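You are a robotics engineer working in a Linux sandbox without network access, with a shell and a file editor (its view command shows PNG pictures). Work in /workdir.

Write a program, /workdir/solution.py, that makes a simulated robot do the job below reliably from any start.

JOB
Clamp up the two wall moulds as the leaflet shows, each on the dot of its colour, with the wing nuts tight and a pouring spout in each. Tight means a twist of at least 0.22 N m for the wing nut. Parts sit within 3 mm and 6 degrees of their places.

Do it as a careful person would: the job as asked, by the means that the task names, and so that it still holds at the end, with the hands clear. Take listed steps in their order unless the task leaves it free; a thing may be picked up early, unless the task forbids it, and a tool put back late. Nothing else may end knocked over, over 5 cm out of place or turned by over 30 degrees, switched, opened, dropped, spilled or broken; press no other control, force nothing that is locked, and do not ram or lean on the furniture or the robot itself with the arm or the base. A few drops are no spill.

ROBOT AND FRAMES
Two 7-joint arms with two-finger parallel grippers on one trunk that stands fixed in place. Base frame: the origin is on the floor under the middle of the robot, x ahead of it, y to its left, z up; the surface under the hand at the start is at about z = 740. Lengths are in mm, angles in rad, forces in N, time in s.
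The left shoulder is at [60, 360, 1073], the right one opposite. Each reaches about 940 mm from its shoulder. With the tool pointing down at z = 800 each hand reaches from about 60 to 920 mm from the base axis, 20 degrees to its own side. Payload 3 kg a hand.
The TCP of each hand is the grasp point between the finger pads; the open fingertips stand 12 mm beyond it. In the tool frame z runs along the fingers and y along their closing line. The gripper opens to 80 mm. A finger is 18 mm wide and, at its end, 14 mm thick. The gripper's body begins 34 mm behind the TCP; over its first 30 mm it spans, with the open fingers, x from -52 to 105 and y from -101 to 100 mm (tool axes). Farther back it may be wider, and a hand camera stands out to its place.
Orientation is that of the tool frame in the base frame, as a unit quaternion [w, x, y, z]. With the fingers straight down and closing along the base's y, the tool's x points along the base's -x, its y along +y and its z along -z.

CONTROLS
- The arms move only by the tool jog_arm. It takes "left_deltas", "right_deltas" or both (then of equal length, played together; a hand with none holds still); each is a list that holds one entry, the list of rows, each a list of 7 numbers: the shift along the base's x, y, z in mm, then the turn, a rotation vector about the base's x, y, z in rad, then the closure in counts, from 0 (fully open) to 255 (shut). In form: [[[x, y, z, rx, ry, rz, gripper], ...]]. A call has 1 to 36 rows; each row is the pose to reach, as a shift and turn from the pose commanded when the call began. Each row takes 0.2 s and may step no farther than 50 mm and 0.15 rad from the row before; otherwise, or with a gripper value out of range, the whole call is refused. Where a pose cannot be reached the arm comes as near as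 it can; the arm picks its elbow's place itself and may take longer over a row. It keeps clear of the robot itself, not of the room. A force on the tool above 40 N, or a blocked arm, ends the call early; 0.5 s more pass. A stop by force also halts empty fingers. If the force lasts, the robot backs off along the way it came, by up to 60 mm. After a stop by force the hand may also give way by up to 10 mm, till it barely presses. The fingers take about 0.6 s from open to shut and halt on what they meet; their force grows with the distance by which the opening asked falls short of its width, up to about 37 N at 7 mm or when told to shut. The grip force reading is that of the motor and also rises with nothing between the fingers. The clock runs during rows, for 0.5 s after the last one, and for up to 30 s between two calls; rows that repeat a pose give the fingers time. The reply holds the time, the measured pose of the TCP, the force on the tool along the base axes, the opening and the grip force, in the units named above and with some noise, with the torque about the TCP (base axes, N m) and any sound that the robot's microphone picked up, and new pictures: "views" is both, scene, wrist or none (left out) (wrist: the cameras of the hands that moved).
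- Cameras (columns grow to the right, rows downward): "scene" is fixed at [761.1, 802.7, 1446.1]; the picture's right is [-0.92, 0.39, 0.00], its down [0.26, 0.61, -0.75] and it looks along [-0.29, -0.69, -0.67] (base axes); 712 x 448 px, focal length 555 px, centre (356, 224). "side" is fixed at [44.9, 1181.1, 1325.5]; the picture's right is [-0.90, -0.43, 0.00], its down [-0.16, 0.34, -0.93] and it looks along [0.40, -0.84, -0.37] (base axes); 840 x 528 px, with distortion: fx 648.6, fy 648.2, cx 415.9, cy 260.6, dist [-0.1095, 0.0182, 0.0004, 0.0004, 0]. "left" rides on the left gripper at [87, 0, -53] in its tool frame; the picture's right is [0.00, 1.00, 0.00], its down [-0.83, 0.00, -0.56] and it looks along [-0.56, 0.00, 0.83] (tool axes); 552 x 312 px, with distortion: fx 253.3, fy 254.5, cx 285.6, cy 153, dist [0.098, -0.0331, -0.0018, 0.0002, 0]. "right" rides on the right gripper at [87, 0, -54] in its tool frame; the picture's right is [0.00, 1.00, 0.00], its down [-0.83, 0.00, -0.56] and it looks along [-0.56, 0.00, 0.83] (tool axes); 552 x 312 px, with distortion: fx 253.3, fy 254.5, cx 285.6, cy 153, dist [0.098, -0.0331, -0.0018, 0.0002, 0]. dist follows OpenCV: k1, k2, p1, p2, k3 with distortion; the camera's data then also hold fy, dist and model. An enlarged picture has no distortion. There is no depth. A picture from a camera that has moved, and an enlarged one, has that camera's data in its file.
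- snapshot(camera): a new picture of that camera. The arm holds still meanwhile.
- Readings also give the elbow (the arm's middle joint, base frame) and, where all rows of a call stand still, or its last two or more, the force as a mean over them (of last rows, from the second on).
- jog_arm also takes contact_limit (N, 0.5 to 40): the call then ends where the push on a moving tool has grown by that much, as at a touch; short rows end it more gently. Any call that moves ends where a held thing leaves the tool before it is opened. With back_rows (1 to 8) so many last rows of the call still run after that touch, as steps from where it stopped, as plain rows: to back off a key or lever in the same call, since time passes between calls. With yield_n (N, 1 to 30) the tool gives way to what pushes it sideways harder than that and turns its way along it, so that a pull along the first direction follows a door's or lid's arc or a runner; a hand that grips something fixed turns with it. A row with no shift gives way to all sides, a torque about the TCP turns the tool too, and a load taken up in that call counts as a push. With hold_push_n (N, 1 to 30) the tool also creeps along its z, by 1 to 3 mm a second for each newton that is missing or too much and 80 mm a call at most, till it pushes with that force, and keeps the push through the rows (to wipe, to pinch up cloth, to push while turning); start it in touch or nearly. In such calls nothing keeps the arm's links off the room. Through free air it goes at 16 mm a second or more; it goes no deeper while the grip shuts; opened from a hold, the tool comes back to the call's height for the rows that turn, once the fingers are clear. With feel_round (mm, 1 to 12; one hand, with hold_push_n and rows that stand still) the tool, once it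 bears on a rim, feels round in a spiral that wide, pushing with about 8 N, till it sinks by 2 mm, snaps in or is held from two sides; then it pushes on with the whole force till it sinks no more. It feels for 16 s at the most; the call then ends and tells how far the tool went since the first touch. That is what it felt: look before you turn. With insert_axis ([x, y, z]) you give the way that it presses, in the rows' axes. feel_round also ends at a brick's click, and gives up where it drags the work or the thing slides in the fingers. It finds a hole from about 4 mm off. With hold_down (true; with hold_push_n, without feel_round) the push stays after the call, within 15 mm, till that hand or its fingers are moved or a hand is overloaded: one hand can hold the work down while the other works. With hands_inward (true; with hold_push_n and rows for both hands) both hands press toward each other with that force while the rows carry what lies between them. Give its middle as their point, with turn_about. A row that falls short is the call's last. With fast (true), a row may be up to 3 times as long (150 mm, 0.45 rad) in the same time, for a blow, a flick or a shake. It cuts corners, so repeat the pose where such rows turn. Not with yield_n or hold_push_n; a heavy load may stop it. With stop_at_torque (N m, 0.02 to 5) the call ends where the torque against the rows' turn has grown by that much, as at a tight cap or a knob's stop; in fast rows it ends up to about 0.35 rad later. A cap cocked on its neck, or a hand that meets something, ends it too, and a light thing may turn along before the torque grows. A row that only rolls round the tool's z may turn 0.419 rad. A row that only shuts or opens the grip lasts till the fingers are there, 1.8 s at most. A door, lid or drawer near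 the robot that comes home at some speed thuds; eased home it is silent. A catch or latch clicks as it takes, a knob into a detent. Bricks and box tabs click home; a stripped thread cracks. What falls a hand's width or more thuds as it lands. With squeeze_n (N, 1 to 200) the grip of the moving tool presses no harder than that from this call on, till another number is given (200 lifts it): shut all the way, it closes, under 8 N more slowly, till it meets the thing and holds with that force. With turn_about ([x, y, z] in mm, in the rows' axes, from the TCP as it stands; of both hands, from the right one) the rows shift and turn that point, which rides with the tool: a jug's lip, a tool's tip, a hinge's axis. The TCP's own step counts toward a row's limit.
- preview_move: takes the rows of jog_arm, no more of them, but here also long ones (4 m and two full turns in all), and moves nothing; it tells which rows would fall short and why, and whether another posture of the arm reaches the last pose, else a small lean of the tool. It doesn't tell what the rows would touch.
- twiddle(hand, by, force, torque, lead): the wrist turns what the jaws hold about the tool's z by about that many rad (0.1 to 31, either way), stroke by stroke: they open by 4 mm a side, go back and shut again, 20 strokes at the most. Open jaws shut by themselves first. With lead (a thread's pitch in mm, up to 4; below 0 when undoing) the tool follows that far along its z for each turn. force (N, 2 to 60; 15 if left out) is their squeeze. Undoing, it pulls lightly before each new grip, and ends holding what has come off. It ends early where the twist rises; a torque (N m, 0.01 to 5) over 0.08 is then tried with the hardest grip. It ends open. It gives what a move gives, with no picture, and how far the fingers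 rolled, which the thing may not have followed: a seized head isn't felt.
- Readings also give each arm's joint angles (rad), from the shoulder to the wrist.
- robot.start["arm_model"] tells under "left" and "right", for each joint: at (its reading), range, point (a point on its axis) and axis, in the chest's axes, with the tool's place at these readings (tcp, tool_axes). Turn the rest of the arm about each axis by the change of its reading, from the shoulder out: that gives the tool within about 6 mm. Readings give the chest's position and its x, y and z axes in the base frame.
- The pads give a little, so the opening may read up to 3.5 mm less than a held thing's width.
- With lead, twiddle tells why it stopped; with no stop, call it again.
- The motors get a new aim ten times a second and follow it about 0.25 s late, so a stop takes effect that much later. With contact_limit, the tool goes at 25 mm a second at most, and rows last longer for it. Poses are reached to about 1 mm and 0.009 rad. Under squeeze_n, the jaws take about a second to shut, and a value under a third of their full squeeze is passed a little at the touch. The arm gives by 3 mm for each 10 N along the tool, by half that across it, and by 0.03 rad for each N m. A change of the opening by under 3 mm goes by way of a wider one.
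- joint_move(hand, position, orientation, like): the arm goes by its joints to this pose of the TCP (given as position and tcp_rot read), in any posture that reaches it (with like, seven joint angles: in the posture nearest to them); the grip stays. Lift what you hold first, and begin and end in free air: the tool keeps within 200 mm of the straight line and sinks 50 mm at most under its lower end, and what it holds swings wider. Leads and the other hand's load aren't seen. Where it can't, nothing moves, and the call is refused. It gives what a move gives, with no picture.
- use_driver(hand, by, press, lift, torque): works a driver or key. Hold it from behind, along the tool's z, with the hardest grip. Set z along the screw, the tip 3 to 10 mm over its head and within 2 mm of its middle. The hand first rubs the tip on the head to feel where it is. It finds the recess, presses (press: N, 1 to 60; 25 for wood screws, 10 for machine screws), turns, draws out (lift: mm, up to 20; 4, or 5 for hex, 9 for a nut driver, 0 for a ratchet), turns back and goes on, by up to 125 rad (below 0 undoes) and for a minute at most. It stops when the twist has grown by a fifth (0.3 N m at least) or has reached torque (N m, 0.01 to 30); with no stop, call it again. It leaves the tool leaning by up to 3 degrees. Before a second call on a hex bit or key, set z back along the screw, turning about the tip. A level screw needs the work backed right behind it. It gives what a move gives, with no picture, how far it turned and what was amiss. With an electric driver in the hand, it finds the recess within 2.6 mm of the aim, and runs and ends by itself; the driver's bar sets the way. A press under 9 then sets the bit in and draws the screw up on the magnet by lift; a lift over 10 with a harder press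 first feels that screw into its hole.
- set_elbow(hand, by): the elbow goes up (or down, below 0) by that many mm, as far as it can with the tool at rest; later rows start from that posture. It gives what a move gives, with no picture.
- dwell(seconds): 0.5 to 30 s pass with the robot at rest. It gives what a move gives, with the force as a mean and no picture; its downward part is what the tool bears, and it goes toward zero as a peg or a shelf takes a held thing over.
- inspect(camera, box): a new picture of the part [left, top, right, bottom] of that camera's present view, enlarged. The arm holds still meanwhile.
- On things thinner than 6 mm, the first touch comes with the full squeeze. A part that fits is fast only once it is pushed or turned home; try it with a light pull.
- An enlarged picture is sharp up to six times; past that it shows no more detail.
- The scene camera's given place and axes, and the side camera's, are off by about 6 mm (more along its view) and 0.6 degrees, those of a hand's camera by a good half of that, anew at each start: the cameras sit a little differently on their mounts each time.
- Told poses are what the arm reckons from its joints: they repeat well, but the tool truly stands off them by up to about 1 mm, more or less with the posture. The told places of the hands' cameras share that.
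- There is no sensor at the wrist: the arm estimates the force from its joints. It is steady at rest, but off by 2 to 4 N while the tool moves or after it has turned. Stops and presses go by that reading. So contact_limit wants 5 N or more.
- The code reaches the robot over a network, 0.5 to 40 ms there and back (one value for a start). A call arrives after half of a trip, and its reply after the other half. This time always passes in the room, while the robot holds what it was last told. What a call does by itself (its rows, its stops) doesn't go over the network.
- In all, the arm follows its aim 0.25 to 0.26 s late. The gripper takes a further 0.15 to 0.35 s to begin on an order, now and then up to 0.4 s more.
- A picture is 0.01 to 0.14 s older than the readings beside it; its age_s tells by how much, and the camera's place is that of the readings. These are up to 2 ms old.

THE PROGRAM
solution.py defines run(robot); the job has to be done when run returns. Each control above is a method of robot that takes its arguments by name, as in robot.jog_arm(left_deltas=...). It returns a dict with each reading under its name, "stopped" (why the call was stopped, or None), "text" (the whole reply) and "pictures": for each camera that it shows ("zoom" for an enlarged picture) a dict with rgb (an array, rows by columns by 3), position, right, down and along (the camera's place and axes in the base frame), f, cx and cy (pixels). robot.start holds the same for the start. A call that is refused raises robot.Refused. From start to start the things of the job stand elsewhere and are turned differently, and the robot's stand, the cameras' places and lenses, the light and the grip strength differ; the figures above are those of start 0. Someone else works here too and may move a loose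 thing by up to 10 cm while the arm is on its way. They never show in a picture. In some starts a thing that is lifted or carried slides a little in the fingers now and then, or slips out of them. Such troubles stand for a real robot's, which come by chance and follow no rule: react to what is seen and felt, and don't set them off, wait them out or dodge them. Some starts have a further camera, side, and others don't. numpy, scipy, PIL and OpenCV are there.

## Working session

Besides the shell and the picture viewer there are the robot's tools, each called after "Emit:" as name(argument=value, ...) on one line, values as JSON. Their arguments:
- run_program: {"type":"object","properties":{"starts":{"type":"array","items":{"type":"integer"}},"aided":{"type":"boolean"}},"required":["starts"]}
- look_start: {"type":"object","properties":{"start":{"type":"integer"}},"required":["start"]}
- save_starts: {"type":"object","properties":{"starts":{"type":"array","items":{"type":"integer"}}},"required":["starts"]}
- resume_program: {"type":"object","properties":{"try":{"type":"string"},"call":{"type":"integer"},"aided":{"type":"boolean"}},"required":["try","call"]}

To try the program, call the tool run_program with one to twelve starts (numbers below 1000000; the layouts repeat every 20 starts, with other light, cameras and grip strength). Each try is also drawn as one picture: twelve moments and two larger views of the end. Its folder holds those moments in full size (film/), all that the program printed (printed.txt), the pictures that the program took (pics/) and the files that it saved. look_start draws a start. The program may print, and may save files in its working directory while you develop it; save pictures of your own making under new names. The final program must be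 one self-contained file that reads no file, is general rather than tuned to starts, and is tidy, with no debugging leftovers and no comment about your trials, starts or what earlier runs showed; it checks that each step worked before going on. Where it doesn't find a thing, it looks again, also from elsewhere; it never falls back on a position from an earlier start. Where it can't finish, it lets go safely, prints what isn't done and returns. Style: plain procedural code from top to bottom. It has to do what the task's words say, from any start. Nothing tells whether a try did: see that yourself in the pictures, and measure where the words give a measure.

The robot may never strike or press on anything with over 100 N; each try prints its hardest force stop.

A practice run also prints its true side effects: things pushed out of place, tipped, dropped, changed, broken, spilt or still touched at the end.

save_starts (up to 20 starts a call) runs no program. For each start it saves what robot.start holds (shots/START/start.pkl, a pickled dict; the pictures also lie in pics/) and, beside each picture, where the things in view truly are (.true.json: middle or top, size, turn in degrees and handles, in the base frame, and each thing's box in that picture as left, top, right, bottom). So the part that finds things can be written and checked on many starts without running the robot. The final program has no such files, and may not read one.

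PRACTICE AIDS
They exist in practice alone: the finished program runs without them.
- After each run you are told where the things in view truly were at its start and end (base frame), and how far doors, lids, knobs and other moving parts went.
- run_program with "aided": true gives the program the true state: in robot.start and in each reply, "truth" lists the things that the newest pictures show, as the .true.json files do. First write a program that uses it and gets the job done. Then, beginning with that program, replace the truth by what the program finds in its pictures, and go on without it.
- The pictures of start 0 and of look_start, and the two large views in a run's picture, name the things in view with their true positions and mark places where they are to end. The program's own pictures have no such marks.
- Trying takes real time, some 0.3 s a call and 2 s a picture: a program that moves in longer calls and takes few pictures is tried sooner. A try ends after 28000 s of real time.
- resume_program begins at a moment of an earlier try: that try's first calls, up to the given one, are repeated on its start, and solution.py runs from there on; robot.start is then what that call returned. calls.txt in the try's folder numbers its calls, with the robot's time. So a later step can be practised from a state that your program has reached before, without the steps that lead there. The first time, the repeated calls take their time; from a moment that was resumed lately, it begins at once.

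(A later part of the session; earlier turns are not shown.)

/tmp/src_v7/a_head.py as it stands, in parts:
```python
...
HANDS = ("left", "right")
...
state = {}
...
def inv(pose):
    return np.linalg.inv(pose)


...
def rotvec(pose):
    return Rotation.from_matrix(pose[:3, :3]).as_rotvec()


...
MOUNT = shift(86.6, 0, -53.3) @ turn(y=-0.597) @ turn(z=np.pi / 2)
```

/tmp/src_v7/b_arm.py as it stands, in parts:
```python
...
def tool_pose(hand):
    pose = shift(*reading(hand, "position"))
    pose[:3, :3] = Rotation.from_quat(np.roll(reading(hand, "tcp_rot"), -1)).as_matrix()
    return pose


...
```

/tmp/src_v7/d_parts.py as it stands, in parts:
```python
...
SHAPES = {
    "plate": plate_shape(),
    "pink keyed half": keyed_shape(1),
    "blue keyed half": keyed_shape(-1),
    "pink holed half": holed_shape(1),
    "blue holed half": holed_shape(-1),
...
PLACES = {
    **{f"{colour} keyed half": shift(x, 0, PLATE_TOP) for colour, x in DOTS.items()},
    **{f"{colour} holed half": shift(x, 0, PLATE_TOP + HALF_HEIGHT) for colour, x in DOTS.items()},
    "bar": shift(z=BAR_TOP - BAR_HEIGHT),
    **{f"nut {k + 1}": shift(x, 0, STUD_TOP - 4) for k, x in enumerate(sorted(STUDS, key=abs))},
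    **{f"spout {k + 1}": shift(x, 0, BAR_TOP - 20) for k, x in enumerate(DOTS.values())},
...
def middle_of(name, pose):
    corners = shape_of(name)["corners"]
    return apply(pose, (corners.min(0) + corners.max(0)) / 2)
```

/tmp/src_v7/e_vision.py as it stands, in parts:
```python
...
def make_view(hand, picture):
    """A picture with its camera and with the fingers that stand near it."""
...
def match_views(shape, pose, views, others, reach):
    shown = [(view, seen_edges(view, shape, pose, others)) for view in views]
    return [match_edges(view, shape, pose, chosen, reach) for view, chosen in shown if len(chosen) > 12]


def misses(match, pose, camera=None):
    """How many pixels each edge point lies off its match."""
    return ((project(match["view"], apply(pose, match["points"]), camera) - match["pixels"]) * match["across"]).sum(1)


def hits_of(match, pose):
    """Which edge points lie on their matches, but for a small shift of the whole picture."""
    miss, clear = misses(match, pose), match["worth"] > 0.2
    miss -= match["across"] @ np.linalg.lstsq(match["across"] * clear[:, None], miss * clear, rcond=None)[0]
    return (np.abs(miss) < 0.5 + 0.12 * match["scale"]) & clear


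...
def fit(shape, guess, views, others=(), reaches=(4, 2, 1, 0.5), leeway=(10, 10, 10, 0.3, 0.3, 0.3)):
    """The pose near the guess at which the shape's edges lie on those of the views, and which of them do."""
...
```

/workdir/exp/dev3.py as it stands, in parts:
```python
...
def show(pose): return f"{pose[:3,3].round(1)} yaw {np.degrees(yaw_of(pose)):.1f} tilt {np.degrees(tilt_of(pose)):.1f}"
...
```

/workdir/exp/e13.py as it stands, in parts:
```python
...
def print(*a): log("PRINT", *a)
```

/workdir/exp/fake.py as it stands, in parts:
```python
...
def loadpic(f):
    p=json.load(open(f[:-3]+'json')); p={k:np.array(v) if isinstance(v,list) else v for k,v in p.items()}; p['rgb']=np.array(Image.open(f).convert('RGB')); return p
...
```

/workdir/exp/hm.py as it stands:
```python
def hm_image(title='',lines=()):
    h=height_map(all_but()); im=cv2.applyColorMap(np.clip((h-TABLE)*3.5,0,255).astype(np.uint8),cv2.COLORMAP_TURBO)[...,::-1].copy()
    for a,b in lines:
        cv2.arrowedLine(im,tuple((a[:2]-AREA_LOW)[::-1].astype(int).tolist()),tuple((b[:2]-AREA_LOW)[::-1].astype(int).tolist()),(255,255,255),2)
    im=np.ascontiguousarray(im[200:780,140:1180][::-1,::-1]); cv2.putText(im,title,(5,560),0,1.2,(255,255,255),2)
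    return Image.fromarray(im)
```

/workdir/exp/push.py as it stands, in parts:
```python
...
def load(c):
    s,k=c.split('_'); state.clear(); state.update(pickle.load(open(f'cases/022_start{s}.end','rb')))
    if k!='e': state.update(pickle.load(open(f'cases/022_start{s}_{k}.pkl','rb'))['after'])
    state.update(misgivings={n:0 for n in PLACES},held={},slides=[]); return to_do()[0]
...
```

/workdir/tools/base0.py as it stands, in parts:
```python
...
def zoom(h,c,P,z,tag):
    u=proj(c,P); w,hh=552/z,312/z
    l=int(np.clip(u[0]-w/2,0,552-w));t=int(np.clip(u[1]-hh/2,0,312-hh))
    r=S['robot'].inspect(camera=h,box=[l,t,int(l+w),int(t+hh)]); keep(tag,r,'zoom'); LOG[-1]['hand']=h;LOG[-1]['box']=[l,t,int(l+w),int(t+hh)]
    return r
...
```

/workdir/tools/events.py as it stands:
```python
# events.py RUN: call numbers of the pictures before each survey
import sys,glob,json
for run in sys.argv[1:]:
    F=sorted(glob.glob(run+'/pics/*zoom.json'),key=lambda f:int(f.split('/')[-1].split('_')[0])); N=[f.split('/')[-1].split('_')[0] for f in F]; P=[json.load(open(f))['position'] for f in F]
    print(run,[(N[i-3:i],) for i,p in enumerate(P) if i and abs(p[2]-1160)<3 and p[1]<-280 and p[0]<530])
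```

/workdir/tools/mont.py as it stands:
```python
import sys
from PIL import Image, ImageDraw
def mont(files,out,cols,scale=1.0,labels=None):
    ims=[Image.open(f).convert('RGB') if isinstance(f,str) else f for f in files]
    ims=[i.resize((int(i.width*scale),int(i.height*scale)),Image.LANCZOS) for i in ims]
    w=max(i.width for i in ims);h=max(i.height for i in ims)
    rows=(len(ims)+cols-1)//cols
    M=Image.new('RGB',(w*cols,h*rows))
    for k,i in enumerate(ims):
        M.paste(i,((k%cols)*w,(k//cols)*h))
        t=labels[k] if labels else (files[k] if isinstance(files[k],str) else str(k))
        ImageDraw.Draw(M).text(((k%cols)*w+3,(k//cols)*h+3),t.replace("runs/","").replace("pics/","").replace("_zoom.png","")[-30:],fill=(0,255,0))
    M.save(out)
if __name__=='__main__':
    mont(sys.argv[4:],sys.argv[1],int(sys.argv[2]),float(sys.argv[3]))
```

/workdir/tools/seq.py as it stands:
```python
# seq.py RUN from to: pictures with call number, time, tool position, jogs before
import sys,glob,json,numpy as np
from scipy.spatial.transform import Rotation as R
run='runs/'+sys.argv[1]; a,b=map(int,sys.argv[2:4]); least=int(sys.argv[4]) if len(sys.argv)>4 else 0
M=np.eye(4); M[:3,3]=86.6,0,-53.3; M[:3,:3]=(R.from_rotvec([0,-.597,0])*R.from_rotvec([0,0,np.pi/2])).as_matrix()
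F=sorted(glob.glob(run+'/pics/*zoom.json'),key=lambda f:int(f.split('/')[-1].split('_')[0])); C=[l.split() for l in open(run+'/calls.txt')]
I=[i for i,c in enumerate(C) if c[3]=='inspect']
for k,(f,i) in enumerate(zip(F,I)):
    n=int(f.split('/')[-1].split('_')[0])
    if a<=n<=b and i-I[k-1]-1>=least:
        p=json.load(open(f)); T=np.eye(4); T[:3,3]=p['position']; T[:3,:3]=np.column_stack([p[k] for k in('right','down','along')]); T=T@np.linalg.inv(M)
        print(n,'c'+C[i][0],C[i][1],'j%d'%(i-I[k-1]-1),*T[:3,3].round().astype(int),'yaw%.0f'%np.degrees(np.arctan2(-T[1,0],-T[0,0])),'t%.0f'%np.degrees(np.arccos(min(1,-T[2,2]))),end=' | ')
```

View /tmp/m.png

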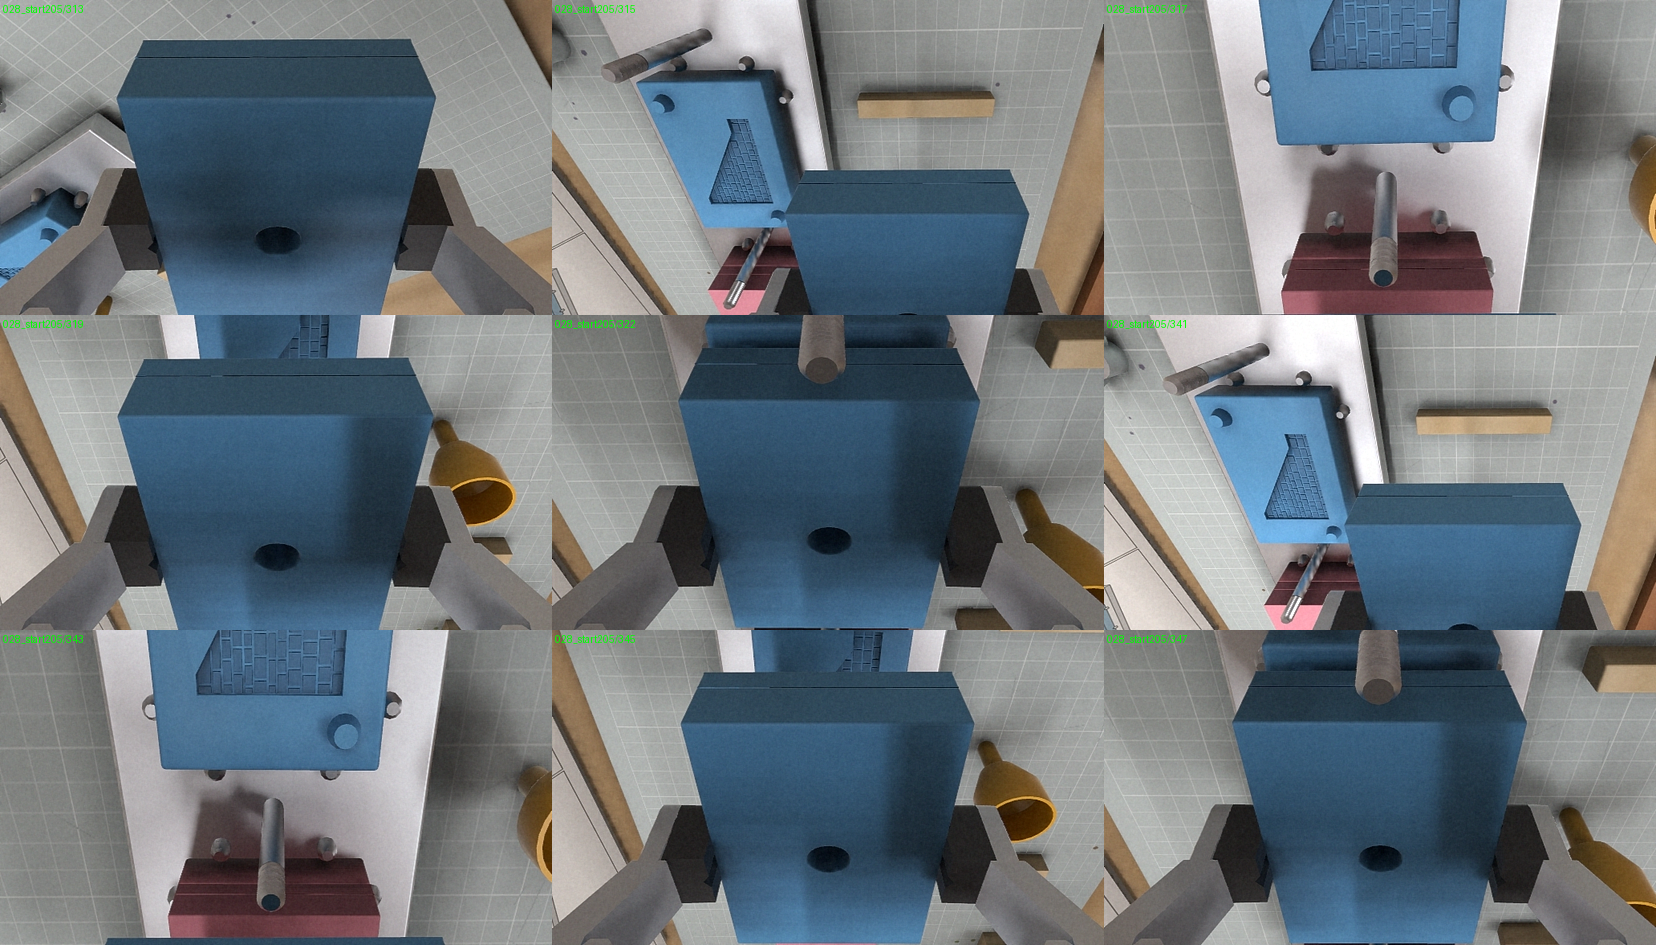

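```bash
cd /workdir; export OMP_NUM_THREADS=1; sleep 30; cat /tmp/i1.txt /tmp/i2.txt; python tools/seq.py 028_start205 0 75; echo; python - <<'P'
exec(open('/workdir/tools/off.py').read())
for f in sorted(glob.glob('cases/*.init')):
    S=pickle.load(open(f,'rb'))
    print(f[-8:-5],*[f"{h[0]} {(inv(MOUNT)@S['mount'][h])[:3,3].round(1)} {np.degrees(rotvec(inv(MOUNT)@S['mount'][h])).round(2)}" for h in HANDS],S['poses']['plate'][:3,3].round(1))
P
```

```text
  DIVERGED /025_zoom.png 33
028_start205 True [] /133_zoom.png
028_start208 True [] /134_zoom.png
  DIVERGED /025_zoom.png 33
028_start216 True [] /135_zoom.png
7 c6 8.1 j1 701 -290 1066 yaw-0 t29 | 9 c8 9.9 j1 754 -301 1061 yaw1 t6 | 12 c10 12.6 j1 745 -51 1052 yaw3 t12 | 14 c12 14.2 j1 658 -12 1070 yaw2 t22 | 16 c14 16.0 j1 521 15 1066 yaw0 t29 | 20 c17 22.1 j2 520 320 1071 yaw0 t29 | 22 c19 24.1 j1 700 320 1072 yaw0 t29 | 25 c21 25.7 j1 751 326 1067 yaw-0 t6 | 28 c23 36.0 j1 697 113 886 yaw80 t6 | 30 c25 39.9 j1 691 173 872 yaw-0 t17 | 33 c27 42.0 j1 676 49 999 yaw-0 t12 | 35 c29 43.8 j1 707 49 872 yaw3 t17 | 38 c31 48.0 j1 696 96 886 yaw-92 t6 | 41 c34 52.9 j2 647 77 975 yaw-166 t29 | 44 c36 54.5 j1 670 112 883 yaw-166 t17 | 50 c40 69.3 j3 694 -20 893 yaw-80 t6 | 52 c42 73.2 j1 692 -76 880 yaw-0 t17 | 56 c45 76.2 j2 676 45 1007 yaw0 t12 | 58 c47 78.0 j1 700 39 882 yaw-3 t13 | 61 c49 82.3 j1 694 1 894 yaw92 t6 | 64 c52 87.0 j2 644 19 982 yaw166 t29 | 67 c54 88.6 j1 667 -17 891 yaw166 t17 | 75 c59 107.0 j4 778 304 914 yaw2 t19 | 
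100 l [-1.9 -1.3 -1.7] [-0.03 -0.31 -0.21] r [ 0.6 -1.   2. ] [ 0.46 -0.52 -0.39] [694.   46.  750.5]
101 l [ 1.  -0.9 -5.7] [0.01 0.37 0.4 ] r [-3.9  1.6 -3.6] [-0.11  0.82  0.15] [744.1  99.6 751.3]
103 l [-0.7  1.4 -2.9] [ 0.27  0.22 -0.35] r [ 0.3 -0.4 -3.8] [ 0.08  0.13 -0.29] [794.4  95.7 751. ]
104 l [ 2.2 -1.4 -3.4] [ 0.34 -0.16  0.1 ] r [4.1 0.6 3.8] [-0.1   0.34  0.19] [695.  -54.4 750.5]
106 l [-4.   0.2 -0.6] [-0.07 -0.16 -0.09] r [-0.1 -2.5 -3.9] [-0.07  0.14 -0.01] [744.6  -4.8 750.6]
107 l [0.9 1.3 8.8] [0.08 0.23 0.14] r [ 3.4  0.9 -3. ] [ 0.21  0.26 -0.05] [802.1  57.1 750.8]
108 l [ 3.3  1.7 -4. ] [ 0.05 -0.08 -0.11] r [ 1.1  0.9 -3.3] [-0.28 -0.23  0.42] [695.2  -4.7 750.6]
109 l [0.4 0.7 1.5] [-0.06 -0.17  0.16] r [ 2.5  0.  -4.5] [ 0.18 -0.38  0.18] [745.9  94.5 750.8]
111 l [ 2.3 -0.2  9.9] [ 0.28 -0.07  0.16] r [-1.7 -0.4  1. ] [-0.07  0.33  0.4 ] [695.2  -4.4 751.3]
112 l [ 0.5 -0.2  4.9] [ 0.06  0.02 -0.03] r [3.1 1.9 1.6] [0.08 0.15 0.33] [796.1  26.3 751. ]
113 l [-2.   3.9  0.5] [ 0.55 -0.05  0.3 ] r [ 1.   4.7 -2.3] [ 0.08 -0.44 -0.45] [794.8  45.4 750.9]
117 l [-0.3  2.4 -4. ] [ 0.41 -0.31 -0.2 ] r [-1.3 -4.3  2. ] [0.09 0.07 0.24] [748.1  -2.4 750.6]
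205 l [ 3.7 -0.3 -2.2] [-0.09 -0.28  0.19] r [  1.1   0.2 -14.2] [ 0.   -0.38  0.01] [694.1  46.  750.5]
208 l [-1.2 -0.4  0.4] [-0.38 -0.22 -0.06] r [-2.8  1.5 -0.7] [0.47 0.14 0.1 ] [694.2  -5.1 750.3]
216 l [-2.4 -0.1 -4.7] [-0.    0.01  0.2 ] r [  0.9   4.  -11.3] [-0.24 -0.09  0.44] [730.2  24.3 751.1]
```

```bash
cd /workdir; export OMP_NUM_THREADS=1; cat > exp/cal.py <<'P'
exec(open('/workdir/exp/fake.py').read())
def files(run): return sorted(glob.glob(f'runs/{run}/pics/*zoom.png'),key=lambda f:int(f.split('/')[-1].split('_')[0]))
def view_of(f,h,op=80):
    state['reading']={h+'_opening':op}; return make_view(h,loadpic(f))
def load(run):
    state.clear(); state.update(pickle.load(open(f'cases/{run}.init','rb')))
def V(run,n,h,op=80): return view_of(f'runs/{run}/pics/{n:03d}_zoom.png',h,op)
P
python - <<'P'
exec(open('/workdir/exp/cal.py').read())
for run in ('028_start205','028_start208','028_start216','023_start107'):
    load(run); F=files(run)
    for h,fs in zip(HANDS,(F[9:16],F[16:23])):
        vs=[view_of(f,h) for f in fs]
        P,hits=fit(SHAPES['plate'],state['poses']['plate'],vs,reaches=(2,1,.5))
        print(run,h,show(P),round(hits.mean(),2),[f"{hits_of(m,P).mean():.2f}/{np.median(np.abs(misses(m,P))):.1f}" for m in match_views(SHAPES['plate'],P,vs,(),.5)])
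    if '028' in run:
        for n in PLACES: print('   ',n,middle_of(n,state['poses'][n]).round(1),end='')
    print()
P
```

```text
028_start205 left [694.1   45.28 750.8 ] yaw -90.16 tilt 0.08 0.6 ['0.64/0.6', '0.55/0.5', '0.59/0.4', '0.58/0.5', '0.65/0.3', '0.62/0.5', '0.64/0.5']
028_start205 right [694.09  46.   750.52] yaw -89.93 tilt 0.23 0.62 ['0.68/0.4', '0.55/0.6', '0.57/0.5', '0.59/0.5', '0.64/0.6', '0.67/0.4', '0.66/0.3']
    pink keyed half [785.4 350.3 762.5]    blue keyed half [ 628.  -321.5  757.7]    pink holed half [641.4 386.3 757.8]    blue holed half [ 722.5 -207.1  760. ]    bar [428.1 174.4 746. ]    nut 1 [774.4 -71.  761. ]    nut 2 [542.1 185.1 761. ]    nut 3 [485.4 -59.8 750. ]    spout 1 [610.1  35.1 774. ]    spout 2 [712.4 263.3 774. ]
028_start208 left [694.69  -4.28 750.71] yaw -90.12 tilt 0.14 0.62 ['0.67/0.4', '0.59/0.4', '0.60/0.4', '0.60/0.4', '0.66/0.5', '0.64/0.4', '0.62/0.4']
028_start208 right [694.24  -5.09 750.33] yaw -89.83 tilt 0.24 0.62 ['0.69/0.3', '0.52/0.6', '0.60/0.4', '0.62/0.5', '0.66/0.3', '0.63/0.5', '0.67/0.3']
    pink keyed half [699.5 334.7 761.1]    blue keyed half [ 651.5 -275.9  762.5]    pink holed half [477.5 213.6 754.7]    blue holed half [ 519.3 -388.9  749. ]    bar [589.2  -5.4 769. ]    nut 1 [ 746.4 -348.8  750. ]    nut 2 [772.3 -64.1 761. ]    nut 3 [477.3   6.  747.1]    spout 1 [652.8 251.6 774. ]    spout 2 [785.7 140.7 774. ]
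028_start216 left [730.26  23.3  751.46] yaw 77.33 tilt 0.12 0.62 ['0.67/0.4', '0.60/0.4', '0.58/0.5', '0.59/0.6', '0.65/0.3', '0.63/0.4', '0.67/0.4']
028_start216 right [730.18  24.32 751.11] yaw 77.45 tilt 0.13 0.62 ['0.65/0.5', '0.56/0.5', '0.56/0.5', '0.62/0.4', '0.65/0.4', '0.63/0.4', '0.68/0.3']
    pink keyed half [786.4 325.4 762.5]    blue keyed half [ 660.8 -305.6  759.3]    pink holed half [641.6 324.2 760. ]    blue holed half [ 464.9 -201.6  755. ]    bar [590.2  46.1 769. ]    nut 1 [ 518.3 -103.1  761. ]    nut 2 [480.2 -43.2 750. ]    nut 3 [ 792.6 -226.7  761. ]    spout 1 [476.1 115.1 763. ]    spout 2 [461.8 226.2 763. ]
023_start107 left [802.04  56.11 749.43] yaw 93.82 tilt 0.17 0.64 ['0.66/0.5', '0.60/0.4', '0.61/0.4', '0.62/0.5', '0.71/0.3', '0.67/0.4', '0.63/0.3']
023_start107 right [802.08  57.06 750.8 ] yaw 94.05 tilt 0.25 0.57 ['0.59/0.5', '0.50/0.7', '0.52/0.6', '0.57/0.7', '0.58/0.5', '0.57/0.6', '0.64/0.5']
```

Emit:
save_starts(starts=[205,208,216,107])

```text
shots/205: start.pkl, pics/000_scene.true.json, pics/000_right.true.json, pics/000_left.true.json, pics/000_side.true.json
shots/208: start.pkl, pics/000_scene.true.json, pics/000_right.true.json, pics/000_left.true.json, pics/000_side.true.json
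shots/216: start.pkl, pics/000_scene.true.json, pics/000_right.true.json, pics/000_left.true.json, pics/000_side.true.json
shots/107: start.pkl, pics/000_scene.true.json, pics/000_right.true.json, pics/000_left.true.json, pics/000_side.true.json
```

```bash
cd /workdir; export OMP_NUM_THREADS=1; python - <<'P'
exec(open('/workdir/exp/cal.py').read())
for s in (0,1,5,7,12,205,208,216,107):
    S=pickle.load(open(f'shots/{s}/start.pkl','rb')); state['reading']=S; o=[]
    for h in HANDS:
        v=make_view(h,S['pictures'][h]); E=inv(tool_pose(h))@v['tool']; o+=[E[:3,3].round(1),np.degrees(rotvec(E)).round(2)]
    print(s,*o)
P
for s in 201 202 204 205 206 208 210 214 215 216 218 219; do echo -n "$s "; python tools/seq.py 028_start$s 16 22;echo; done; for s in 100 101 103 104 106 107 108 109 111 112 113 117; do echo -n "$s "; python tools/seq.py 023_start$s 16 22;echo; done
```

```text
0 [-0.2  0.3 -0.2] [ 0.01 -0.05 -0.06] [-0.2  0.   0.1] [-0.03  0.01 -0.01]
1 [ 0.4 -0.1 -0.1] [0.06 0.02 0.07] [0.4 0.1 0.2] [-0.    0.    0.08]
5 [ 0.4 -0.2  0.2] [ 0.1   0.02 -0.06] [0.  0.1 0.2] [ 0.08 -0.06 -0.04]
7 [-0.1  0.3 -0.2] [-0.02  0.01  0.02] [-0.2 -0.4  0. ] [ 0.01 -0.04 -0.03]
12 [-0.2  0.5  0.2] [-0.05 -0.01 -0.03] [-0.5  0.3  0.3] [-0.04  0.05 -0.03]
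205 [ 0.6  0.3 -0.1] [-0.06  0.05 -0.01] [-2.5  0.2  4.5] [-0.06  0.11  0.06]
208 [-0.1  0.5 -0.1] [0.04 0.08 0.04] [-0.3  0.1 -0.1] [ 0.03  0.04 -0.03]
216 [-0.1  0.2 -0.1] [ 0.05 -0.04 -0.11] [-1.4 -0.1  3.2] [ 0.01 -0.06 -0.05]
107 [ 0.3 -0.3 -0. ] [ 0.02  0.05 -0.02] [0.5 0.2 0.5] [ 0.03  0.08 -0.03]
201 16 c14 15.4 j1 520 15 1072 yaw-0 t28 | 20 c17 21.6 j2 520 320 1071 yaw-0 t29 | 22 c19 23.6 j1 700 320 1072 yaw-0 t29 | 
202 16 c14 15.3 j1 521 16 1072 yaw-0 t29 | 20 c17 21.2 j2 520 320 1072 yaw-0 t29 | 22 c19 23.2 j1 700 321 1072 yaw-0 t29 | 
204 16 c14 16.5 j1 520 15 1072 yaw-0 t28 | 20 c17 22.6 j2 520 320 1071 yaw0 t29 | 22 c19 24.8 j1 700 320 1071 yaw0 t29 | 
205 16 c14 16.0 j1 521 15 1066 yaw0 t29 | 20 c17 22.1 j2 520 320 1071 yaw0 t29 | 22 c19 24.1 j1 700 320 1072 yaw0 t29 | 
206 16 c14 16.1 j1 520 15 1072 yaw0 t29 | 20 c17 22.3 j2 521 319 1071 yaw0 t29 | 22 c19 24.3 j1 700 320 1072 yaw0 t29 | 
208 16 c14 16.0 j1 521 14 1072 yaw-0 t29 | 20 c17 22.2 j2 521 320 1072 yaw-0 t28 | 22 c19 24.2 j1 700 321 1071 yaw-0 t29 | 
210 16 c14 16.0 j1 521 14 1072 yaw0 t29 | 20 c17 22.0 j2 521 320 1071 yaw0 t28 | 22 c19 24.0 j1 701 320 1071 yaw-0 t29 | 
214 16 c14 15.2 j1 520 14 1072 yaw-0 t28 | 20 c17 21.3 j2 521 320 1072 yaw0 t29 | 22 c19 23.3 j1 701 320 1072 yaw0 t29 | 
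215 16 c14 16.4 j1 521 15 1071 yaw0 t29 | 20 c17 22.6 j2 520 320 1071 yaw-0 t29 | 22 c19 24.8 j1 701 320 1072 yaw0 t29 | 
216 16 c14 15.9 j1 520 15 1068 yaw-0 t29 | 20 c17 21.8 j2 521 320 1071 yaw0 t29 | 22 c19 23.8 j1 701 321 1072 yaw0 t29 | 
218 16 c14 15.6 j1 521 15 1071 yaw-0 t29 | 20 c17 21.5 j2 521 319 1072 yaw-0 t28 | 22 c19 23.5 j1 701 320 1072 yaw-0 t28 | 
219 16 c14 15.8 j1 520 15 1072 yaw0 t29 | 20 c17 22.0 j2 521 320 1072 yaw0 t29 | 22 c19 24.1 j1 701 319 1072 yaw0 t29 | 
100 16 c14 15.8 j1 520 14 1072 yaw-0 t29 | 20 c17 21.9 j2 521 319 1072 yaw0 t29 | 22 c19 23.9 j1 701 320 1072 yaw0 t29 | 
101 16 c14 15.8 j1 520 15 1072 yaw-0 t29 | 20 c17 21.9 j2 521 320 1071 yaw-0 t29 | 22 c19 23.9 j1 701 320 1071 yaw-0 t29 | 
103 16 c14 15.4 j1 520 15 1072 yaw-0 t29 | 20 c17 21.4 j2 520 320 1071 yaw-0 t29 | 22 c19 23.3 j1 700 319 1071 yaw-0 t29 | 
104 16 c14 16.1 j1 520 15 1071 yaw-0 t28 | 20 c17 22.1 j2 520 320 1072 yaw0 t29 | 22 c19 24.1 j1 700 320 1072 yaw0 t29 | 
106 16 c14 15.8 j1 521 15 1071 yaw-0 t28 | 20 c17 22.0 j2 521 320 1072 yaw-0 t29 | 22 c19 24.0 j1 700 320 1071 yaw-0 t29 | 
107 16 c14 16.0 j1 520 15 1071 yaw-0 t29 | 20 c17 21.9 j2 520 319 1072 yaw0 t29 | 22 c19 23.9 j1 701 320 1071 yaw0 t29 | 
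108 16 c14 16.3 j1 521 15 1072 yaw-0 t29 | 20 c17 22.4 j2 520 320 1071 yaw-0 t29 | 22 c19 24.4 j1 700 320 1071 yaw0 t29 | 
109 16 c14 15.5 j1 521 15 1071 yaw-0 t28 | 20 c17 21.6 j2 521 320 1072 yaw-0 t29 | 22 c19 23.6 j1 701 320 1071 yaw-0 t29 | 
111 16 c14 16.0 j1 521 15 1072 yaw-0 t29 | 20 c17 22.3 j2 520 320 1072 yaw0 t29 | 22 c19 24.2 j1 700 321 1072 yaw0 t29 | 
112 16 c14 15.8 j1 520 15 1072 yaw0 t29 | 20 c17 21.7 j2 520 320 1071 yaw0 t29 | 22 c19 23.7 j1 701 321 1072 yaw0 t29 | 
113 16 c14 16.7 j1 520 15 1072 yaw0 t29 | 20 c17 22.8 j2 520 320 1072 yaw-0 t29 | 22 c19 24.8 j1 701 321 1071 yaw-0 t29 | 
117 16 c14 16.5 j1 521 15 1072 yaw-0 t29 | 20 c17 22.8 j2 521 320 1071 yaw-0 t29 | 22 c19 24.8 j1 700 321 1072 yaw-0 t29 | 
```

```bash
cd /workdir; python tools/seq.py 028_start208 0 2000 7; echo; python tools/events.py runs/028_start208 | cut -c1-400
```

```text
227 c192 401.6 j7 520 -290 1071 yaw0 t29 | 369 c325 641.8 j10 641 59 1044 yaw-2 t16 | 408 c362 725.6 j15 697 -4 902 yaw-1 t1 | 432 c384 786.4 j15 696 -4 901 yaw0 t1 | 457 c408 836.9 j17 697 -3 903 yaw3 t3 | 489 c439 902.1 j10 571 -340 1071 yaw0 t29 | 590 c537 1032.6 j14 562 -5 834 yaw178 t6 | 612 c559 1060.5 j14 561 -5 833 yaw-174 t5 | 628 c574 1078.0 j14 562 -5 832 yaw-170 t5 | 643 c589 1096.2 j14 562 -5 831 yaw-167 t5 | 681 c626 1135.3 j36 562 -6 831 yaw-164 t6 | 751 c695 1223.2 j30 562 -6 828 yaw161 t4 | 847 c789 1400.3 j25 562 -6 829 yaw-42 t4 | 901 c842 1472.7 j15 569 1 829 yaw-51 t0 | 912 c852 1495.4 j9 755 -359 847 yaw132 t1 | 1027 c965 1662.1 j14 666 -59 828 yaw19 t0 | 1049 c987 1686.3 j14 667 -59 828 yaw-16 t1 | 1064 c1002 1703.1 j14 668 -60 826 yaw-13 t1 | 1108 c1045 1746.7 j42 667 -61 826 yaw58 t1 | 1117 c1054 1793.5 j8 653 253 871 yaw-90 t45 | 
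runs/028_start208 [(['212', '217', '219'],), (['471', '474', '478'],), (['628', '643', '681'],), (['717', '719', '751'],), (['819', '821', '847'],), (['1108', '1117', '1119'],), (['1174', '1180', '1182'],), (['1213', '1215', '1217'],), (['1248', '1250', '1252'],), (['1283', '1285', '1290'],), (['1317', '1319', '1321'],), (['1360', '1367', '1369'],), (['1410', '1413', '1415'],), (['1445', '1447', '
```

```bash
cd /workdir; wc -l src/*; cat src/e_vision.py | head -150; grep -n "MOUNT" src/*.py exp/*.py tools/*.py
```

```text
   96 src/a_head.py
  138 src/b_arm.py
   69 src/c_shape.py
  128 src/d_parts.py
  193 src/e_vision.py
  149 src/f_room.py
  121 src/g_look.py
  278 src/h_find.py
  161 src/i_plan.py
  313 src/j_hands.py
  117 src/k_nuts.py
  181 src/z_run.py
 1944 total


# ---------------------------------------------------------------- pictures

def slopes_of(rgb, blur=0.9):
    """How brightness and colour change to the right and downward."""
    mix = np.array([[1 / 3, 1 / 3, 1 / 3], [1, -1, 0], [0.5, 0.5, -1]], np.float32)
    tones = cv2.GaussianBlur(rgb.astype(np.float32) @ mix.T / 130, (0, 0), blur)
    return [cv2.Sobel(tones, -1, *order, scale=1 / 8) for order in ((1, 0), (0, 1))]


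def make_view(hand, picture):
    """A picture with its camera and with the fingers that stand near it."""
    camera = shift(*picture["position"])
    camera[:3, :3] = Rotation.from_matrix(np.column_stack([picture[k] for k in ("right", "down", "along")])).as_matrix()
    return {"hand": hand, "rgb": picture["rgb"], "slopes": slopes_of(picture["rgb"]), "tool": camera @ inv(MOUNT),
            "f": picture["f"], "centre": np.array([picture["cx"], picture["cy"]]) - 0.5,
            "near": fingers_at(camera @ inv(MOUNT), reading(hand, "opening"))}


def coarse(view, point, grain):
    """The view shrunk till a pixel covers grain mm at the point."""
    scale = min(1.0, float(norm(point - camera_of(view)[:3, 3]) / view["f"] / grain))
    rgb = cv2.resize(view["rgb"], None, fx=scale, fy=scale, interpolation=cv2.INTER_AREA)
    return {**view, "rgb": rgb, "slopes": slopes_of(rgb), "f": scale * view["f"],
            "centre": scale * (view["centre"] + 0.5) - 0.5}


def camera_of(view):
    return view["tool"] @ state["mount"][view["hand"]]


def project(view, points, camera=None):
    seen = apply(inv(camera_of(view) if camera is None else camera), points)
    return view["centre"] + view["f"] * seen[..., :2] / np.maximum(seen[..., 2:], 1)


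def inside(view, pixels, border=2):
    return ((pixels > border) & (pixels < np.array(view["rgb"].shape[1::-1]) - 1 - border)).all(-1)


def sample(image, pixels):
    """Values of the image at a grid (rows by columns by 2) of pixels."""
    return cv2.remap(image, pixels.astype(np.float32), None, cv2.INTER_LINEAR, borderMode=cv2.BORDER_REPLICATE)


def hidden(points, eye, things):
    """Which points have one of the things (pairs of shape and pose) between them and the eye."""
    result = np.zeros(len(points), bool)
    for shape, pose in things:
        own = apply(inv(pose), points)
        rays = unit(apply(inv(pose), eye) - own)
        for solid in shape["solids"]:
            off = solid["middle"] - own
            near = np.flatnonzero(((off ** 2).sum(1) - (off * rays).sum(1) ** 2 < solid["radius"] ** 2) & ~result)
            if len(near):
                depth = own[near] @ solid["planes"][:, :3].T + solid["planes"][:, 3] + 0.03
                rate = rays[near] @ solid["planes"][:, :3].T
                meet = -depth / np.where(np.abs(rate) < 1e-9, 1e-9, rate)
                result[near] = np.where(rate < 0, meet, 0).max(1) < np.where(rate >= 0, meet, np.inf).min(1)
    return result


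def fingers_at(tool, opening):
    return [(SHAPES["finger"], tool @ turn(z=angle) @ shift(y=opening / 2)) for angle in (0, np.pi)]


def seen_edges(view, shape, pose, others=()):
    """Numbers of the shape's edge points that the view shows."""
    eye = camera_of(view)[:3, 3]
    rays = unit(apply(inv(pose), eye) - shape["points"])
    one, two = (rays * shape["one"]).sum(1), (rays * shape["two"]).sum(1)
    points = apply(pose, shape["points"])
    facing = np.where(shape["sharp"], np.maximum(one, two) > 0.08, one * two < 0)
    chosen = np.flatnonzero(facing & inside(view, project(view, points), 4))
    return chosen[~hidden(points[chosen], eye, [(shape, pose), *view["near"], *others])]


def edge_pixels(view, points, ways):
    """Pixels of edge points, and the directions across the edges there."""
    pixels = project(view, points)
    along = unit(project(view, points + 0.1 * ways) - pixels)
    return pixels, along[..., ::-1] * [-1, 1]


def edge_strength(view, pixels, across):
    """How strongly the picture changes across, and not along, the edges at a grid of pixels."""
    right, down = (sample(slope, pixels) for slope in view["slopes"])
    x, y = across[..., :1].astype(np.float32), across[..., 1:].astype(np.float32)
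    return norm(right * x + down * y) - 0.7 * norm(down * x - right * y)


def match_edges(view, shape, pose, chosen, reach):
    """For chosen edge points, the nearest clear edge of the picture within reach mm."""
    points = apply(pose, shape["points"][chosen])
    pixels, across = edge_pixels(view, points, shape["ways"][chosen] @ pose[:3, :3].T)
    scale = view["f"] / np.median(norm(points - camera_of(view)[:3, 3]))
    span = int(np.clip(reach * scale, 3, 45))
    steps = np.arange(-span - 1, span + 2)
    strength = edge_strength(view, pixels[:, None] + steps[:, None] * across[:, None], across[:, None])
    before, here, after = strength[:, :-2], strength[:, 1:-1], strength[:, 2:]
    worth = np.where((here >= before) & (here > after) & (here > 0.008), here / (np.abs(here) + 0.04), 0)
    best = np.arange(len(chosen)), (worth * np.exp(-1.2 * (steps[1:-1] / span) ** 2)).argmax(1)
    bend = np.minimum(before[best] - 2 * here[best] + after[best], -1e-6)
    offset = steps[1:-1][best[1]] + np.clip((before[best] - after[best]) / (2 * bend), -0.5, 0.5)
    return {"view": view, "points": shape["points"][chosen], "pixels": pixels + offset[:, None] * across,
            "across": across, "worth": worth[best], "span": span, "scale": scale}


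def match_views(shape, pose, views, others, reach):
    shown = [(view, seen_edges(view, shape, pose, others)) for view in views]
    return [match_edges(view, shape, pose, chosen, reach) for view, chosen in shown if len(chosen) > 12]


def misses(match, pose, camera=None):
    """How many pixels each edge point lies off its match."""
    return ((project(match["view"], apply(pose, match["points"]), camera) - match["pixels"]) * match["across"]).sum(1)


def hits_of(match, pose):
    """Which edge points lie on their matches, but for a small shift of the whole picture."""
    miss, clear = misses(match, pose), match["worth"] > 0.2
    miss -= match["across"] @ np.linalg.lstsq(match["across"] * clear[:, None], miss * clear, rcond=None)[0]
    return (np.abs(miss) < 0.5 + 0.12 * match["scale"]) & clear


def adjust(residuals, matches, start, leeway):
    """Robust least squares over numbers that are expected within their leeway of zero."""
    worth = np.concatenate([match["worth"] for match in matches])
    soft = np.concatenate([np.full(len(match["worth"]), match["span"] / 4) for match in matches])
    values = start.copy()
    for _ in range(3):
        miss = residuals(values)
        rates = np.column_stack([(residuals(values + step) - miss) / 1e-4 for step in 1e-4 * np.eye(len(values))])
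        weighted = rates.T * (0.3 * worth / (1 + (miss / soft) ** 2) ** 2 / soft ** 2)
        values -= np.linalg.solve(weighted @ rates + np.diag(leeway ** -2.0), weighted @ miss + values / leeway ** 2)
    return values


def fit(shape, guess, views, others=(), reaches=(4, 2, 1, 0.5), leeway=(10, 10, 10, 0.3, 0.3, 0.3)):
    """The pose near the guess at which the shape's edges lie on those of the views, and which of them do."""
    step, matches = np.zeros(6), []
    for reach in reaches:
        matches = match_views(shape, nudge(guess, step), views, others, reach)
        if not matches:
            return guess, np.zeros(1, bool)
        step = adjust(lambda values: np.concatenate([misses(match, nudge(guess, values)) for match in matches]),
                      matches, step, leeway * shape["freedom"])
    pose = nudge(guess, step)
    return pose, np.concatenate([hits_of(match, pose) for match in matches])
src/a_head.py:95:MOUNT = shift(86.6, 0, -53.3) @ turn(y=-0.597) @ turn(z=np.pi / 2)
src/e_vision.py:16:    return {"hand": hand, "rgb": picture["rgb"], "slopes": slopes_of(picture["rgb"]), "tool": camera @ inv(MOUNT),
src/e_vision.py:18:            "near": fingers_at(camera @ inv(MOUNT), reading(hand, "opening"))}
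src/g_look.py:22:    eye = turn(z=yaw) @ turn(x=side) @ turn(y=0.5 - lean) @ DOWN @ shift(*-MOUNT[:3, 3])
src/g_look.py:57:        return np.concatenate([misses(match, nudge(guess, values[:6]), match["view"]["tool"] @ nudge(MOUNT, values[6:]))
src/g_look.py:70:        state["mount"][hand] = nudge(MOUNT, steps[6:])
src/g_look.py:73:        state["mount"][hand] = MOUNT
src/g_look.py:113:    rays = unit((tools @ MOUNT - plate @ place)[:, :3, 3])
src/z_run.py:15:    state["mount"], state["gap"], state["landings"] = (dict.fromkeys(HANDS, value) for value in (MOUNT, 80.0, 1))
exp/cal2.py:9:    state['mount'][hand]=MOUNT
exp/cal2.py:18:        return np.concatenate([misses(match, nudge(guess, values[:6]), match["view"]["tool"] @ nudge(MOUNT, values[6:])) for match in matches])
exp/cal2.py:24:    state["mount"][hand] = nudge(MOUNT, vals[6:]); print('  ',vals[6:])
exp/cal2.py:28:        state["mount"][hand] = nudge(MOUNT, vals[6:])
exp/const0.py:3:MOUNT0={'left': [[0.00031, -0.82614, -0.56346, 87.64172], [0.99999, -0.00173, 0.00309, 0.81459], [-0.00353, -0.56346, 0.82614, -51.91001], [0.0, 0.0, 0.0, 1.0]], 'right': [[0.00959, -0.83217, -0.55444, 85.66919], [0.99995, 0.0091, 0.00364, -0.55015], [0.00202, -0.55445, 0.83222, -54.21247], [0.0, 0.0, 0.0, 1.0]]}
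exp/det.py:5:    state.update(mount={h:MOUNT.copy() for h in HANDS},poses={},placed={},cast={h:colour_cast([v for v in W if v['hand']==h]) for h in HANDS})
exp/det.py:17:            val=adjust(lambda x:np.concatenate([misses(m,B,m['view']['tool']@nudge(MOUNT,x)) for m in M]),M,val,np.repeat([2,.008],3)); state['mount'][h]=nudge(MOUNT,val)
exp/dev.py:8:    q = apply(inv(tool_pose(hand) @ MOUNT), P)
exp/dev.py:16:    T = shift(*P) @ R @ shift(*-(MOUNT[:3, 3] + d * np.array([-0.42, 0, 0.907])))
exp/dev2.py:13:    state["mount"] = {h: MOUNT.copy() for h in HANDS}
exp/dims.py:50:        for h in HANDS: E=inv(MOUNT)@state['mount'][h]; print(h,(state['mount'][h]-MOUNT)[:3,3],np.degrees(rotvec(E)))
exp/e2.py:10:            T = shift(*P) @ turn(z=yaw * s) @ turn(y=pitch) @ turn(x=roll * s) @ DOWN @ shift(*-(MOUNT[:3, 3] + 230 * np.array([-0.42, 0, 0.907])))
exp/e2.py:12:        print(hand, len(views), show(fit_mount(hand, SHAPES["plate"], plate, views)), (state["mount"][hand] - MOUNT)[:3, 3], np.degrees(rotvec(inv(MOUNT) @ state["mount"][hand])))
exp/e3.py:3:    dev_init(robot); state["mount"] = {h: np.array(m) for h, m in MOUNT0.items()}
exp/e4.py:4:    dev_init(robot); state["mount"] = {h: np.array(m) for h, m in MOUNT0.items()}
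exp/e5.py:4:    dev_init(robot); state["mount"] = {h: np.array(m) for h, m in MOUNT0.items()}
exp/e6.py:4:        pose = shift(*point) @ turn(y=0.5 - lean) @ DOWN @ shift(*-(MOUNT[:3, 3] + distance / np.cos(lean) * np.array([-np.sin(.5), 0, np.cos(.5)])))
exp/e7.py:8:    dev_init(robot); rad = np.radians; state["mount"] = {h: np.array(m) for h, m in MOUNT0.items()}
exp/e8.py:6:    for h in HANDS: log(h, small(inv(MOUNT) @ state["mount"][h]))
exp/fake.py:19:        s.last=s.files.pop(0); p=loadpic(s.last); d=norm(p['position']-(tool_pose(camera)@MOUNT)[:3,3])
exp/fake.py:21:        C=shift(*p['position']); C[:3,:3]=Rotation.from_matrix(np.column_stack([p[k] for k in ("right","down","along")])).as_matrix(); s.put(camera,C@inv(MOUNT)); state['reading']=dict(s.r,stopped=None)
exp/leaf.py:10:    for m in ({h:MOUNT for h in HANDS},S['mount']):
exp/m9.py:7:        E=inv(MOUNT)@state['mount'][h]; print(h,E[:3,3],np.degrees(rotvec(E)))
exp/replay.py:12:    state.clear(); state.update(D['state']); state.update(poses={},placed={},held={},calibrated=set()); state['mount']=dict.fromkeys(HANDS,MOUNT)
tools/off.py:7:state['mount']={h:MOUNT.copy() for h in HANDS}
tools/off.py:28:    state['reading']={l['hand']+'_opening':l['opening']}; c=l['tool']@MOUNT
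```

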